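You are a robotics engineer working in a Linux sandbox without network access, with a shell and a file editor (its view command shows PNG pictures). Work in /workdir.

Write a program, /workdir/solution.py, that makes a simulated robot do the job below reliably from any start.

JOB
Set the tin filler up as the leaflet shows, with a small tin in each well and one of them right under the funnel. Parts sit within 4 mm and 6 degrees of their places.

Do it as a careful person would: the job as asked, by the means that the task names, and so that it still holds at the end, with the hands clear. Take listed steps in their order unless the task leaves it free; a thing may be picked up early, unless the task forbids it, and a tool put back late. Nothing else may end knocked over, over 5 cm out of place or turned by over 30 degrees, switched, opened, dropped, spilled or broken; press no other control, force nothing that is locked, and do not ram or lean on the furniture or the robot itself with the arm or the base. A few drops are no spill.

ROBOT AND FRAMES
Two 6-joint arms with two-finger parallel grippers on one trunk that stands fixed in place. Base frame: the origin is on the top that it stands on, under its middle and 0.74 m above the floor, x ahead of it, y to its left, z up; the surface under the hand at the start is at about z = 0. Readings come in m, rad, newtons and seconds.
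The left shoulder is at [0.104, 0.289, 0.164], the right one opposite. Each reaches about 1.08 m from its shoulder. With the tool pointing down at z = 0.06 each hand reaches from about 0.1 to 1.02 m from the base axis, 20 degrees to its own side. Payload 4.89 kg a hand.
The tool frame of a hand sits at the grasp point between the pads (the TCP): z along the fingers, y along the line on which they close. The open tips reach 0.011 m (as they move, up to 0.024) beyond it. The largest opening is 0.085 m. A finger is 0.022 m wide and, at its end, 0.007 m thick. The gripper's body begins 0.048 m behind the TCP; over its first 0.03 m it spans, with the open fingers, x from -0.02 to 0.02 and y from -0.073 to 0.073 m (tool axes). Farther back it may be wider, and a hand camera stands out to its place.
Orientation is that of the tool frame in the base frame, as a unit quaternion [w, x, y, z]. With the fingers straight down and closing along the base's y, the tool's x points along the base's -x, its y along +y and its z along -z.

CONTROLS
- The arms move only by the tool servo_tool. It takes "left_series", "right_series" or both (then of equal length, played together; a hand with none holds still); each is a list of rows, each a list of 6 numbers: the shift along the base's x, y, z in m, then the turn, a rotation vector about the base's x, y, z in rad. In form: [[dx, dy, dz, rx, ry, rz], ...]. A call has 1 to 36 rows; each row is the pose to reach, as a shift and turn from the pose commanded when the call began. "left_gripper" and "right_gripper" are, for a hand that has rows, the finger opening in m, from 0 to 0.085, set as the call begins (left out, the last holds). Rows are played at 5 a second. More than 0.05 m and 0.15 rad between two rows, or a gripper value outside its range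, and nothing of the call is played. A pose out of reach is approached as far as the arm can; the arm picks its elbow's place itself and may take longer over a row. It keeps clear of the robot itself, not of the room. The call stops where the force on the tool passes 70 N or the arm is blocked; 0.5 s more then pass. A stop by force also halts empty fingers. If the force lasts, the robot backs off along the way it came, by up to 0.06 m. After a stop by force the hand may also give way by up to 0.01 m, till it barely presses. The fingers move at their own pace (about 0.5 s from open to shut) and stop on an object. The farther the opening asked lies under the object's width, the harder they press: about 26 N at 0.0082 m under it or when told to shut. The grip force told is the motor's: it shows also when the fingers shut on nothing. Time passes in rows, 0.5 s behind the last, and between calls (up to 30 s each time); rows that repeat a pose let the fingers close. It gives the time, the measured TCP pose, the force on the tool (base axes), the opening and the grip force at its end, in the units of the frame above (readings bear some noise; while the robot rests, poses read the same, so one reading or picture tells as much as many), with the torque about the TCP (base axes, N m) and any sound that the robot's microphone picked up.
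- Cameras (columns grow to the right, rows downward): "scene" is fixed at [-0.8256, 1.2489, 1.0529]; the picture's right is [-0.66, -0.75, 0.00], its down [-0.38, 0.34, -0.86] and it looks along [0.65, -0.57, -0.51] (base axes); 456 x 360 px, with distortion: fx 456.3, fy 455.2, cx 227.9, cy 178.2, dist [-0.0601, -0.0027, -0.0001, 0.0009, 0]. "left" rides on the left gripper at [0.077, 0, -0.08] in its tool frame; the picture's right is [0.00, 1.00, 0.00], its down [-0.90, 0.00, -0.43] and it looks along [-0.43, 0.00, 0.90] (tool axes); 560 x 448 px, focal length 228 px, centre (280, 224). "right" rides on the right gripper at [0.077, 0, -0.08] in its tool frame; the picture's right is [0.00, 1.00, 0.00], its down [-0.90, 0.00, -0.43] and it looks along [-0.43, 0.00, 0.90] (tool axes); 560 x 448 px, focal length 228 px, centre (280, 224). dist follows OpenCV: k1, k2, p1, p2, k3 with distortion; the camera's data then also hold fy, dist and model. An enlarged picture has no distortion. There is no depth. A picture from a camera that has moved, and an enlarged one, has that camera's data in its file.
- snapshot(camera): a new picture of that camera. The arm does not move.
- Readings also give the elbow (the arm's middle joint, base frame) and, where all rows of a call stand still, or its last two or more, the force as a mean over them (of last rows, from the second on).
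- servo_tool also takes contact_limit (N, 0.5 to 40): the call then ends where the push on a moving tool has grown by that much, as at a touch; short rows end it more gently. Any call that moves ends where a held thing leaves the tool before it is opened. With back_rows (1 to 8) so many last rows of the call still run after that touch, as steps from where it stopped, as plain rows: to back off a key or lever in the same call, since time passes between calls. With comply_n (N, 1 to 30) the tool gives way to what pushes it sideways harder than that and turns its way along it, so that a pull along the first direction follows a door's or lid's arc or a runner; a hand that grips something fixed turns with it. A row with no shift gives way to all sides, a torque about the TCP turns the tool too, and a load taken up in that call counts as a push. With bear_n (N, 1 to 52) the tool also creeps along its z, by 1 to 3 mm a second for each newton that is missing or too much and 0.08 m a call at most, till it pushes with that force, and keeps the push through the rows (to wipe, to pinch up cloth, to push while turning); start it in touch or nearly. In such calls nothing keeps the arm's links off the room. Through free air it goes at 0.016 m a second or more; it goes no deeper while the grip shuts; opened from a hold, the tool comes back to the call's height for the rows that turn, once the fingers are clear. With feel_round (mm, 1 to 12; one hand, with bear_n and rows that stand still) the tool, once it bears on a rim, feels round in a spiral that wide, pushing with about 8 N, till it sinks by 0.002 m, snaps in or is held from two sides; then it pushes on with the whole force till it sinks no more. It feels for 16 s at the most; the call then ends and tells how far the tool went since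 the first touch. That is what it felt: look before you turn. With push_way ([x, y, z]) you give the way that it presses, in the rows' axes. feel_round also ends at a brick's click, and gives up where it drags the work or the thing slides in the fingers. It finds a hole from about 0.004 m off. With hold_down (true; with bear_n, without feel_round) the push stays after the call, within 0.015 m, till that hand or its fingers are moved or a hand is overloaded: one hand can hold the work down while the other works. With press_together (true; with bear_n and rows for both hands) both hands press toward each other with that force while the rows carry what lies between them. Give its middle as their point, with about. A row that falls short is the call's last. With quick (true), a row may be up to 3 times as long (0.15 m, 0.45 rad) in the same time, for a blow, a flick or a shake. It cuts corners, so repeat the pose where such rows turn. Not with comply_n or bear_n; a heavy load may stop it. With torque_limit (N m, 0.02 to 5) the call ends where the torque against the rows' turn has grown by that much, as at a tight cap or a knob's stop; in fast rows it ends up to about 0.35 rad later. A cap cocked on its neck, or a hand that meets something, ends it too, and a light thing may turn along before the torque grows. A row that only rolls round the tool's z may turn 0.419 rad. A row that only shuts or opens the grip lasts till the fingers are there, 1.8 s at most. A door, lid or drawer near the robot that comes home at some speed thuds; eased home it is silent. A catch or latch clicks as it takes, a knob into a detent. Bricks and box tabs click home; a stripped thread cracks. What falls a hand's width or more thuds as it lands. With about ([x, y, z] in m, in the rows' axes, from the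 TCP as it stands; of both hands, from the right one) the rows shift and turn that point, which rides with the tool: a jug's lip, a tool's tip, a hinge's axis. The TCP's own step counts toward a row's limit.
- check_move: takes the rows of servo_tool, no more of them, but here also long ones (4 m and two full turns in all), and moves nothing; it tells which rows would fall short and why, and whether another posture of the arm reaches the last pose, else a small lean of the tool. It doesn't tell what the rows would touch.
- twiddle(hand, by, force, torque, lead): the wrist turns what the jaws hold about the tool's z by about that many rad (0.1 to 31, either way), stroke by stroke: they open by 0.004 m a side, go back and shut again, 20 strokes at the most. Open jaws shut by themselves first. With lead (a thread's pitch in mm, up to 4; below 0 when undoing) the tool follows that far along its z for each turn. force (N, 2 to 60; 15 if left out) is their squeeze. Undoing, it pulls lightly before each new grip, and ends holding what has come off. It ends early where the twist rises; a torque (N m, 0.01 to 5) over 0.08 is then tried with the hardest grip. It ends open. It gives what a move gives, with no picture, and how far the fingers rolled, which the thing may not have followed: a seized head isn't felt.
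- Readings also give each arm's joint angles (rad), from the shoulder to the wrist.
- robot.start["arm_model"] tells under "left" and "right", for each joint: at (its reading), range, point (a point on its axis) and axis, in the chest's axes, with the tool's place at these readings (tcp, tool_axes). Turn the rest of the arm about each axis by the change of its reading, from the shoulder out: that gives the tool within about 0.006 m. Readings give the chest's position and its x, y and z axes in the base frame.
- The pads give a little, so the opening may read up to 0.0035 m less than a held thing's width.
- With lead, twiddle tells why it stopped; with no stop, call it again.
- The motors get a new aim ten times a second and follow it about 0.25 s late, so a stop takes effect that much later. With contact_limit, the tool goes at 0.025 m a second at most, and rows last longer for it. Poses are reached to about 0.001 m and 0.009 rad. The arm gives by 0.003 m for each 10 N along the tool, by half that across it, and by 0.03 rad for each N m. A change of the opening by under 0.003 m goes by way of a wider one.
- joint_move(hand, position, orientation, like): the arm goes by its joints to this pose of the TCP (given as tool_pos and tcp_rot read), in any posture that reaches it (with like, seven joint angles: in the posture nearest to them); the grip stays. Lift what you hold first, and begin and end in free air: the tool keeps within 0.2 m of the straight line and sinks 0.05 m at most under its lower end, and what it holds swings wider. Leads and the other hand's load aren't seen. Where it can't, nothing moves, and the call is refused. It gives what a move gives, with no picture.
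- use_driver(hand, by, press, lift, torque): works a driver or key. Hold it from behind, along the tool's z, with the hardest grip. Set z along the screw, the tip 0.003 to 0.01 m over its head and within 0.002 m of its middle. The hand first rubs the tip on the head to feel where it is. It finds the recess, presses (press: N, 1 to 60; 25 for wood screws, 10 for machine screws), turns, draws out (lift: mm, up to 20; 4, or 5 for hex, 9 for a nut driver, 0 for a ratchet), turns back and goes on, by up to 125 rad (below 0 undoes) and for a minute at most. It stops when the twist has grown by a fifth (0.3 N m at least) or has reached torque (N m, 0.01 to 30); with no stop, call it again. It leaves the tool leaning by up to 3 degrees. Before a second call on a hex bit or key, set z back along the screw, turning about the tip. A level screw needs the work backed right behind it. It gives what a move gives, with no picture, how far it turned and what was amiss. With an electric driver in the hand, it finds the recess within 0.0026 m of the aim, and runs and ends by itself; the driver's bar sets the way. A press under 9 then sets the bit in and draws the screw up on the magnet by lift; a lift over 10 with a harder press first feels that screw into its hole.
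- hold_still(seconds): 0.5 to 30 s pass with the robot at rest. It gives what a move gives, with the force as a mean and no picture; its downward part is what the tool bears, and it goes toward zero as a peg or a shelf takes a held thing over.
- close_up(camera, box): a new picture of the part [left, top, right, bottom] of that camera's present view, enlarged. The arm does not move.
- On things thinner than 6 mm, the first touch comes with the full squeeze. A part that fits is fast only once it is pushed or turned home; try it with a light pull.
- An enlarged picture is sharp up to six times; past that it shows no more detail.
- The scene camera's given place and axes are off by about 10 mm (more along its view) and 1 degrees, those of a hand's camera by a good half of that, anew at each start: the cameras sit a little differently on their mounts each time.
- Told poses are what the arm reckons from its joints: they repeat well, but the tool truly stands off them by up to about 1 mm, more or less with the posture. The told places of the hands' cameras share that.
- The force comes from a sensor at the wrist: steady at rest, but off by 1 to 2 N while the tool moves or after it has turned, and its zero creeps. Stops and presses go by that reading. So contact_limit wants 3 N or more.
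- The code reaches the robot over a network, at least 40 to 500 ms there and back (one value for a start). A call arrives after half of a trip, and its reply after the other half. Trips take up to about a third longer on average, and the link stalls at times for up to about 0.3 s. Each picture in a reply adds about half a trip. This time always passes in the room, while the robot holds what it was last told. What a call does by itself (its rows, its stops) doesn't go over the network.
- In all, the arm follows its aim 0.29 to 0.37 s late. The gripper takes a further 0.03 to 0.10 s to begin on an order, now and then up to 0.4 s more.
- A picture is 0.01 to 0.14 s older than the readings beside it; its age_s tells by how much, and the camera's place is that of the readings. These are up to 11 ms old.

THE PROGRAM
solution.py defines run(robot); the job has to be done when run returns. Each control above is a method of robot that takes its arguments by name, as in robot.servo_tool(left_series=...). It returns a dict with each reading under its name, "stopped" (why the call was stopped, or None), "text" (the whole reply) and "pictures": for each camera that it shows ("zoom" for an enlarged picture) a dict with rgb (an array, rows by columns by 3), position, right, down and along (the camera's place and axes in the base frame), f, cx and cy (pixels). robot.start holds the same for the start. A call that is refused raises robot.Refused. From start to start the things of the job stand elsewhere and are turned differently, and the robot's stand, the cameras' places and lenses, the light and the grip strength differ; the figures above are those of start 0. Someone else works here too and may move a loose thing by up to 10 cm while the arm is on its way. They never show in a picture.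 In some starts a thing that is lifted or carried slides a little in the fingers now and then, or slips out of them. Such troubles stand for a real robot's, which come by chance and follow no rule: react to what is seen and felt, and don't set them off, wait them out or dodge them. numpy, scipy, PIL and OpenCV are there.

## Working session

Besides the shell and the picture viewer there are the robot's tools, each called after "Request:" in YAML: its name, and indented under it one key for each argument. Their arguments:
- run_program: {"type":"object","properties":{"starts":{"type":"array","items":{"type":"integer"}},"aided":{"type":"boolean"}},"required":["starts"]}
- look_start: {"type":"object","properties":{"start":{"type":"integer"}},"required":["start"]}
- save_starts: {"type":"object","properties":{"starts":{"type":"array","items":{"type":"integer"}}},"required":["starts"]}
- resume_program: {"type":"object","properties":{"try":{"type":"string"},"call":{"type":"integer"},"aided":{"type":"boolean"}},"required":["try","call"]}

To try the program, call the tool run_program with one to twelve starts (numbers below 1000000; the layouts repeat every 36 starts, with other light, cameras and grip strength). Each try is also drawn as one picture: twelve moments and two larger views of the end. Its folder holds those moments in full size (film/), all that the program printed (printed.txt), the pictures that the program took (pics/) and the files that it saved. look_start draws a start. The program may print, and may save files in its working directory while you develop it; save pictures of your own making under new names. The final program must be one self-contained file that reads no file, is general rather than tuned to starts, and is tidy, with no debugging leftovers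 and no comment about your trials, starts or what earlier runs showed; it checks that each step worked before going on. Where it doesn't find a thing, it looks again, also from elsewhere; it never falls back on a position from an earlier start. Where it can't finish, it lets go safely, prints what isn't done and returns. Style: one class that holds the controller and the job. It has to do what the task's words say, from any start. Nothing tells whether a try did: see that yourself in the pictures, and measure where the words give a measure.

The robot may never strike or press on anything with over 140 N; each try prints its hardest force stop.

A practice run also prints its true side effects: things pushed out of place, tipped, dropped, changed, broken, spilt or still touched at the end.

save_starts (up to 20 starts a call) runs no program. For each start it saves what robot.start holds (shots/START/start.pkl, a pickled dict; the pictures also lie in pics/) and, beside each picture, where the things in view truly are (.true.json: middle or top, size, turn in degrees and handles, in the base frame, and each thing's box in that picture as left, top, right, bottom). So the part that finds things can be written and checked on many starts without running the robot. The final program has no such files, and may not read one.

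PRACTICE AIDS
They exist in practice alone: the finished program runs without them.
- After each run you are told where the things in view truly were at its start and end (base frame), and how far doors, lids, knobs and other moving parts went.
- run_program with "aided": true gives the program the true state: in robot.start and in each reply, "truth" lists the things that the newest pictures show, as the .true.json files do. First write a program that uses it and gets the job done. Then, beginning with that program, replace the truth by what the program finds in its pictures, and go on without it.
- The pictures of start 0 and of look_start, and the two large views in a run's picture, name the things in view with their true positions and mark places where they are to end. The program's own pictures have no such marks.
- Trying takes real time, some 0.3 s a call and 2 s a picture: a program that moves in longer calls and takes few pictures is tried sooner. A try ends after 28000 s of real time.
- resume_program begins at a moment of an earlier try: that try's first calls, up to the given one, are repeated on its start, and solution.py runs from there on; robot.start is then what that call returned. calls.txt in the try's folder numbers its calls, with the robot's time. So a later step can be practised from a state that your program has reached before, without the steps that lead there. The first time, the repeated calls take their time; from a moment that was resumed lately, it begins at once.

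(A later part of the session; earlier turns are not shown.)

Request:
run_program:
  starts: [251,275,254,263,268,272,276]

```text
start 251: the program ran to its end; ended at 847 s after 394 calls; force stops 0; side effects: none; picture: runs/031_start251/film.png
truly, at the start (base frame, m): filler base middle [0.298, -0.005, 0.018], turned -10.0 degrees; turntable middle [0.415, -0.295, 0.028], turned -65.0 degrees; small tin middle [0.273, -0.223, 0.015], turned -90.0 degrees; small tin middle [0.141, -0.216, 0.01], turned 13.0 degrees; small tin middle [0.172, -0.314, 0.01], turned 88.0 degrees; filler post middle [0.28, 0.297, 0.056], turned -90.0 degrees; filler post middle [0.28, 0.237, 0.056], turned -90.0 degrees; funnel bridge middle [0.36, 0.39, 0.023], turned 175.0 degrees; dropping funnel middle [0.48, 0.261, 0.06], turned -90.0 degrees; plunger middle [0.054, 0.153, 0.029], turned -147.0 degrees; filler leaflet middle [0.64, -0.205, 0.133], turned -90.0 degrees; pink sock middle [0.615, 0.208, 0.016], its own corners (two of the hem, then the upper outer ends) [[0.684, 0.198, 0.01], [0.577, 0.188, 0.049], [0.658, 0.207, 0.002], [0.659, 0.152, 0.009]], the middle of its top edge [0.611, 0.252, 0.001], 40% lying open; grey parts tray middle [0.39, 0.311, 0.045], turned -90.0 degrees; black parts tray middle [0.365, -0.295, 0.006], turned -90.0 degrees; pink sock middle [0.547, 0.501, 0.011], its own corners (two of the hem, then the upper outer ends) [[0.469, 0.463, 0.003], [0.573, 0.498, 0.019], [0.566, 0.484, 0.002], [0.55, 0.503, 0.001]], the middle of its top edge [0.549, 0.582, 0.005], 45% lying open; cream muslin middle [0.33, 0.504, 0.017], its own corners [[0.439, 0.47, 0.001], [0.339, 0.488, 0.001], [0.252, 0.587, 0.002], [0.359, 0.456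, 0.051]], 24% lying open
truly, at the end (base frame, m): filler base middle [0.298, -0.005, 0.018], turned -10.0 degrees; turntable middle [0.295, -0.022, 0.037], turned -10.0 degrees; small tin middle [0.333, -0.055, 0.028], turned -70.0 degrees; small tin middle [0.249, -0.039, 0.028], turned 33.0 degrees; small tin middle [0.304, 0.026, 0.028], turned -114.0 degrees; filler post middle [0.407, 0.007, 0.065], turned -123.0 degrees; filler post middle [0.2, 0.046, 0.065], turned -94.0 degrees; funnel bridge middle [0.304, 0.027, 0.104], turned 170.0 degrees; dropping funnel middle [0.304, 0.026, 0.105], turned -125.0 degrees; plunger middle [0.304, 0.027, 0.132], turned 121.0 degrees
Setback: a tin slipped out of the fingers
The tin filler is set up.

start 275: the program ran to its end; ended at 1081 s after 427 calls; force stops 0; side effects: none; picture: runs/031_start275/film.png
truly, at the start (base frame, m): filler base middle [0.4, -0.01, 0.018], turned -91.0 degrees; turntable middle [0.415, -0.295, 0.028], turned -65.0 degrees; small tin middle [0.174, -0.182, 0.01], turned 133.0 degrees; small tin middle [0.161, -0.338, 0.01], turned -157.0 degrees; filler post middle [0.255, 0.27, 0.056], turned -90.0 degrees; filler post middle [0.255, 0.21, 0.056], turned -90.0 degrees; funnel bridge middle [0.365, 0.355, 0.023], turned 0.0 degrees; dropping funnel middle [0.496, 0.179, 0.058], turned 78.0 degrees; filler leaflet middle [0.649, -0.217, 0.133], turned -90.0 degrees; pink sock middle [0.615, 0.209, 0.016], its own corners (two of the hem, then the upper outer ends) [[0.684, 0.198, 0.01], [0.577, 0.189, 0.049], [0.658, 0.207, 0.002], [0.659, 0.152, 0.009]], the middle of its top edge [0.611, 0.253, 0.001], 40% lying open; grey parts tray middle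 [0.365, 0.285, 0.045], turned -90.0 degrees; pink sock middle [0.547, 0.502, 0.011], its own corners (two of the hem, then the upper outer ends) [[0.469, 0.464, 0.003], [0.572, 0.498, 0.019], [0.566, 0.484, 0.002], [0.55, 0.504, 0.001]], the middle of its top edge [0.549, 0.582, 0.005], 45% lying open; black parts tray middle [0.365, -0.295, 0.006], turned -90.0 degrees; green face cloth middle [0.33, -0.525, 0.031], its own corners [[0.356, -0.48, 0.003], [0.256, -0.492, 0.003], [0.268, -0.575, 0.003], [0.434, -0.518, 0.005]], 18% lying open
truly, at the end (base frame, m): filler base middle [0.4, -0.01, 0.018], turned -91.0 degrees; turntable middle [0.382, -0.009, 0.037], turned 29.0 degrees; small tin middle [0.357, -0.052, 0.028], turned 162.0 degrees; small tin middle [0.432, -0.01, 0.028], turned -61.0 degrees; small tin middle [0.358, 0.035, 0.028], turned -129.0 degrees; filler post middle [0.43, -0.115, 0.065], turned -145.0 degrees; filler post middle [0.434, 0.095, 0.065], turned -109.0 degrees; funnel bridge middle [0.432, -0.01, 0.104], turned -91.0 degrees; dropping funnel middle [0.432, -0.01, 0.105], turned 61.0 degrees; plunger middle [0.432, -0.01, 0.132], turned 108.0 degrees
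Setback: a post is not where it was
The tin filler is set up.

start 254: the program ran to its end; ended at 949 s after 382 calls; force stops 0; side effects: none; picture: runs/031_start254/film.png
truly, at the start (base frame, m): filler base middle [0.366, 0.045, 0.018], turned -90.0 degrees; turntable middle [0.415, -0.245, 0.028], turned -65.0 degrees; small tin middle [0.175, -0.105, 0.01], turned 28.0 degrees; small tin middle [0.097, -0.199, 0.01], turned -123.0 degrees; small tin middle [0.248, -0.305, 0.015], turned -14.0 degrees; filler post middle [0.249, 0.327, 0.056], turned -85.0 degrees; filler post middle [0.255, 0.267, 0.056], turned -85.0 degrees; funnel bridge middle [0.179, 0.259, 0.012], turned 89.0 degrees; dropping funnel middle [0.452, 0.311, 0.06], turned -85.0 degrees; plunger middle [0.315, 0.25, 0.034], turned -126.0 degrees; pink sock middle [0.615, 0.258, 0.016], its own corners (two of the hem, then the upper outer ends) [[0.684, 0.248, 0.01], [0.577, 0.238, 0.049], [0.658, 0.257, 0.002], [0.659, 0.202, 0.009]], the middle of its top edge [0.611, 0.302, 0.001], 40% lying open; filler leaflet middle [0.645, -0.154, 0.133], turned -89.0 degrees; pink sock middle [0.547, 0.551, 0.011], its own corners (two of the hem, then the upper outer ends) [[0.469, 0.513, 0.003], [0.573, 0.548, 0.019], [0.566, 0.534, 0.002], [0.55, 0.553, 0.001]], the middle of its top edge [0.549, 0.632, 0.005], 45% lying open; grey parts tray middle [0.357, 0.352, 0.045], turned -85.0 degrees; black parts tray middle [0.365, -0.245, 0.006], turned -90.0 degrees; cream muslin middle [0.33, 0.554, 0.017], its own corners [[0.439, 0.52, 0.001], [0.339, 0.538, 0.001], [0.252, 0.637, 0.002], [0.359, 0.506, 0.051]], 24% lying open
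truly, at the end (base frame, m): filler base middle [0.366, 0.045, 0.018], turned -90.0 degrees; turntable middle [0.349, 0.045, 0.037], turned 30.0 degrees; small tin middle [0.324, 0.002, 0.028], turned 43.0 degrees; small tin middle [0.399, 0.045, 0.028], turned -78.0 degrees; small tin middle [0.324, 0.088, 0.028], turned 46.0 degrees; filler post middle [0.399, -0.06, 0.065], turned -140.0 degrees; filler post middle [0.398, 0.15, 0.065], turned -107.0 degrees; funnel bridge middle [0.399, 0.045, 0.104], turned 90.0 degrees; dropping funnel middle [0.399, 0.045, 0.105], turned -118.0 degrees; plunger middle [0.399, 0.045, 0.132], turned 175.0 degrees
The tin filler is set up.

start 263: the program ran to its end; ended at 936 s after 389 calls; force stops 0; side effects: none; picture: runs/031_start263/film.png
truly, at the start (base frame, m): filler base middle [0.336, 0.085, 0.018], turned -85.0 degrees; turntable middle [0.415, -0.195, 0.028], turned -65.0 degrees; small tin middle [0.273, -0.195, 0.015], turned -90.0 degrees; small tin middle [0.273, -0.267, 0.015], turned -90.0 degrees; filler post middle [0.247, 0.38, 0.056], turned -89.0 degrees; funnel bridge middle [0.251, 0.461, 0.021], turned -9.0 degrees; dropping funnel middle [0.401, 0.254, 0.03], turned 175.0 degrees; filler leaflet middle [0.64, -0.105, 0.133], turned -90.0 degrees; pink sock middle [0.615, 0.309, 0.016], its own corners (two of the hem, then the upper outer ends) [[0.684, 0.298, 0.01], [0.577, 0.289, 0.049], [0.658, 0.307, 0.002], [0.659, 0.252, 0.009]], the middle of its top edge [0.611, 0.353, 0.001], 40% lying open; black parts tray middle [0.365, -0.195, 0.006], turned -90.0 degrees; pink sock middle [0.547, 0.602, 0.011], its own corners (two of the hem, then the upper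 outer ends) [[0.469, 0.564, 0.003], [0.572, 0.598, 0.019], [0.566, 0.584, 0.002], [0.55, 0.604, 0.001]], the middle of its top edge [0.549, 0.682, 0.005], 45% lying open; grey parts tray middle [0.356, 0.397, 0.045], turned -89.0 degrees; door lever middle [0.772, 0.812, 0.281], turned to -0.0 degrees (shut 0.0, open 40.0)
truly, at the end (base frame, m): filler base middle [0.336, 0.085, 0.018], turned -85.0 degrees; turntable middle [0.319, 0.084, 0.037], turned -85.0 degrees; small tin middle [0.368, 0.088, 0.028], turned -11.0 degrees; small tin middle [0.298, 0.038, 0.028], turned -70.0 degrees; small tin middle [0.29, 0.124, 0.028], turned -55.0 degrees; filler post middle [0.377, -0.017, 0.065], turned -167.0 degrees; filler post middle [0.36, 0.192, 0.065], turned -95.0 degrees; funnel bridge middle [0.368, 0.087, 0.104], turned -85.0 degrees; dropping funnel middle [0.368, 0.087, 0.105], turned -160.0 degrees; plunger middle [0.368, 0.088, 0.132], turned -148.0 degrees
truly, parts that move: door lever turns from 0 (shut) to 40 (open) degrees: -0 at the start, -0 to -0 on the way, -0 at the end
The tin filler is set up.

start 268: the program ran to its end; ended at 1498 s after 620 calls; force stops 0; side effects: none; picture: runs/031_start268/film.png
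truly, at the start (base frame, m): filler base middle [0.407, 0.008, 0.018], turned -92.0 degrees; turntable middle [0.424, -0.275, 0.028], turned -164.0 degrees; small tin middle [0.212, -0.123, 0.01], turned 69.0 degrees; small tin middle [0.12, -0.236, 0.01], turned -75.0 degrees; small tin middle [0.266, -0.277, 0.015], turned 134.0 degrees; filler post middle [0.267, 0.287, 0.056], turned -90.0 degrees; funnel bridge middle [0.377, 0.373, 0.023], turned 0.0 degrees; dropping funnel middle [0.391, 0.171, 0.034], turned -35.0 degrees; pink sock middle [0.615, 0.208, 0.016], its own corners (two of the hem, then the upper outer ends) [[0.684, 0.198, 0.01], [0.577, 0.188, 0.049], [0.658, 0.207, 0.002], [0.659, 0.152, 0.009]], the middle of its top edge [0.611, 0.252, 0.001], 40% lying open; filler leaflet middle [0.64, -0.205, 0.133], turned -90.0 degrees; grey parts tray middle [0.377, 0.303, 0.045], turned -90.0 degrees; black parts tray middle [0.365, -0.295, 0.006], turned -90.0 degrees; pink sock middle [0.547, 0.501, 0.011], its own corners (two of the hem, then the upper outer ends) [[0.469, 0.463, 0.003], [0.573, 0.498, 0.019], [0.566, 0.484, 0.002], [0.55, 0.503, 0.001]], the middle of its top edge [0.549, 0.582, 0.005], 45% lying open
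truly, at the end (base frame, m): filler base middle [0.407, 0.008, 0.018], turned -92.0 degrees; turntable middle [0.389, 0.009, 0.037], turned -92.0 degrees; small tin middle [0.363, -0.033, 0.028], turned 82.0 degrees; small tin middle [0.367, 0.054, 0.028], turned -33.0 degrees; small tin middle [0.44, 0.007, 0.028], turned 162.0 degrees; filler post middle [0.435, -0.097, 0.065], turned -129.0 degrees; filler post middle [0.443, 0.112, 0.065], turned -108.0 degrees; funnel bridge middle [0.44, 0.007, 0.104], turned -92.0 degrees; dropping funnel middle [0.499, 0.089, 0.049], turned -165.0 degrees; plunger middle [0.164, 0.278, 0.029], turned -120.0 degrees
Setback: a turntable slipped out of the fingers
Setback: a funnel slipped out of the fingers
Setback: a funnel slipped out of the fingers
Setback: a funnel slipped out of the fingers
Setback: a funnel slipped out of the fingers
Setback: a funnel offers no grip that takes it to its place
Setback: a funnel offers no grip that takes it to its place
Setback: a funnel offers no grip that takes it to its place
Setback: a funnel offers no grip that takes it to its place
Setback: a funnel offers no grip that takes it to its place
Setback: a funnel offers no grip that takes it to its place
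Setback: a funnel offers no grip that takes it to its place
Setback: a funnel offers no grip that takes it to its place
Setback: a funnel offers no grip that takes it to its place
Not in place: funnel, plunger

start 272: the program ran to its end; ended at 726 s after 319 calls; force stops 0; side effects: none; picture: runs/031_start272/film.png
truly, at the start (base frame, m): filler base middle [0.208, 0.075, 0.018], turned -5.0 degrees; turntable middle [0.412, -0.21, 0.028], turned 10.0 degrees; small tin middle [0.273, -0.123, 0.015], turned -90.0 degrees; small tin middle [0.148, -0.129, 0.01], turned -42.0 degrees; small tin middle [0.273, -0.267, 0.015], turned -90.0 degrees; filler post middle [0.255, 0.37, 0.056], turned -90.0 degrees; filler post middle [0.255, 0.31, 0.056], turned -90.0 degrees; funnel bridge middle [0.365, 0.455, 0.023], turned 0.0 degrees; dropping funnel middle [0.462, 0.246, 0.053], turned 44.0 degrees; plunger middle [0.303, 0.311, 0.024], turned 15.0 degrees; filler leaflet middle [0.641, -0.077, 0.133], turned -89.0 degrees; pink sock middle [0.615, 0.308, 0.016], its own corners (two of the hem, then the upper outer ends) [[0.684, 0.298, 0.01], [0.577, 0.288, 0.049], [0.658, 0.307, 0.002], [0.659, 0.252, 0.009]], the middle of its top edge [0.611, 0.352, 0.001], 40% lying open; black parts tray middle [0.365, -0.195, 0.006], turned -90.0 degrees; grey parts tray middle [0.365, 0.385, 0.045], turned -90.0 degrees; pink sock middle [0.547, 0.601, 0.011], its own corners (two of the hem, then the upper outer ends) [[0.469, 0.563, 0.003], [0.573, 0.598, 0.019], [0.566, 0.584, 0.002], [0.55, 0.603, 0.001]], the middle of its top edge [0.549, 0.682, 0.005], 45% lying open
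truly, at the end (base frame, m): filler base middle [0.208, 0.075, 0.018], turned -5.0 degrees; turntable middle [0.207, 0.058, 0.037], turned -5.0 degrees; small tin middle [0.248, 0.028, 0.028], turned -80.0 degrees; small tin middle [0.162, 0.036, 0.028], turned -32.0 degrees; small tin middle [0.211, 0.107, 0.028], turned -65.0 degrees; filler post middle [0.106, 0.116, 0.065], turned -157.0 degrees; filler post middle [0.315, 0.098, 0.065], turned -117.0 degrees; funnel bridge middle [0.211, 0.107, 0.104], turned -5.0 degrees; dropping funnel middle [0.211, 0.107, 0.105], turned 14.0 degrees; plunger middle [0.211, 0.107, 0.132], turned -25.0 degrees
The tin filler is set up.

start 276: the program ran to its end; ended at 822 s after 392 calls; force stops 0; side effects: none; picture: runs/031_start276/film.png
truly, at the start (base frame, m): filler base middle [0.304, -0.028, 0.018], turned 174.0 degrees; turntable middle [0.417, -0.327, 0.028], turned -66.0 degrees; small tin middle [0.142, -0.238, 0.01], turned -77.0 degrees; small tin middle [0.247, -0.326, 0.015], turned -100.0 degrees; small tin middle [0.274, -0.396, 0.015], turned -91.0 degrees; filler post middle [0.281, 0.274, 0.056], turned -93.0 degrees; filler post middle [0.278, 0.214, 0.056], turned -93.0 degrees; funnel bridge middle [0.337, 0.374, 0.021], turned 176.0 degrees; dropping funnel middle [0.439, 0.131, 0.029], turned 166.0 degrees; plunger middle [0.084, 0.262, 0.029], turned -119.0 degrees; filler leaflet middle [0.643, -0.22, 0.133], turned -91.0 degrees; pink sock middle [0.615, 0.208, 0.016], its own corners (two of the hem, then the upper outer ends) [[0.684, 0.198, 0.01], [0.577, 0.188, 0.049], [0.658, 0.207, 0.002], [0.659, 0.152, 0.009]], the middle of its top edge [0.611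, 0.252, 0.001], 40% lying open; black parts tray middle [0.367, -0.326, 0.006], turned -91.0 degrees; green face cloth middle [0.329, -0.525, 0.031], its own corners [[0.356, -0.48, 0.003], [0.256, -0.492, 0.003], [0.268, -0.575, 0.003], [0.434, -0.518, 0.005]], 18% lying open; grey parts tray middle [0.392, 0.283, 0.045], turned -93.0 degrees
truly, at the end (base frame, m): filler base middle [0.304, -0.028, 0.018], turned 174.0 degrees; turntable middle [0.306, -0.01, 0.037], turned -66.0 degrees; small tin middle [0.3, -0.06, 0.028], turned -53.0 degrees; small tin middle [0.266, 0.02, 0.028], turned -52.0 degrees; small tin middle [0.351, 0.01, 0.028], turned -38.0 degrees; filler post middle [0.196, -0.048, 0.065], turned -98.0 degrees; filler post middle [0.405, -0.071, 0.065], turned -130.0 degrees; funnel bridge middle [0.301, -0.059, 0.104], turned -6.0 degrees; dropping funnel middle [0.301, -0.059, 0.105], turned -130.0 degrees; plunger middle [0.3, -0.059, 0.132], turned 84.0 degrees
The tin filler is set up.
```

```bash
cd /workdir && ls runs/031_start268 runs/031_start268/film | head -40; ls runs/031_start268/pics | wc -l; cat runs/031_start268/printed.txt; sed -n 1,5p runs/031_start268/calls.txt | cut -c1-300
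```

```text
runs/031_start268:
calls.txt
film
film.png
pics
printed.txt
solution.py

runs/031_start268/film:
00_0s.png
01_44s.png
02_93s.png
03_183s.png
04_267s.png
05_372s.png
06_467s.png
07_657s.png
08_911s.png
09_1186s.png
10_1320s.png
11_1498s.png
564
Setback: a turntable slipped out of the fingers
Setback: a funnel slipped out of the fingers
Setback: a funnel slipped out of the fingers
Setback: a funnel slipped out of the fingers
Setback: a funnel slipped out of the fingers
Setback: a funnel offers no grip that takes it to its place
Setback: a funnel offers no grip that takes it to its place
Setback: a funnel offers no grip that takes it to its place
Setback: a funnel offers no grip that takes it to its place
Setback: a funnel offers no grip that takes it to its place
Setback: a funnel offers no grip that takes it to its place
Setback: a funnel offers no grip that takes it to its place
Setback: a funnel offers no grip that takes it to its place
Setback: a funnel offers no grip that takes it to its place
Not in place: funnel, plunger
1 2.4 s servo_tool
2 3.8 s servo_tool
3 7.6 s servo_tool
4 9.9 s servo_tool
5 10.1 s snapshot
```

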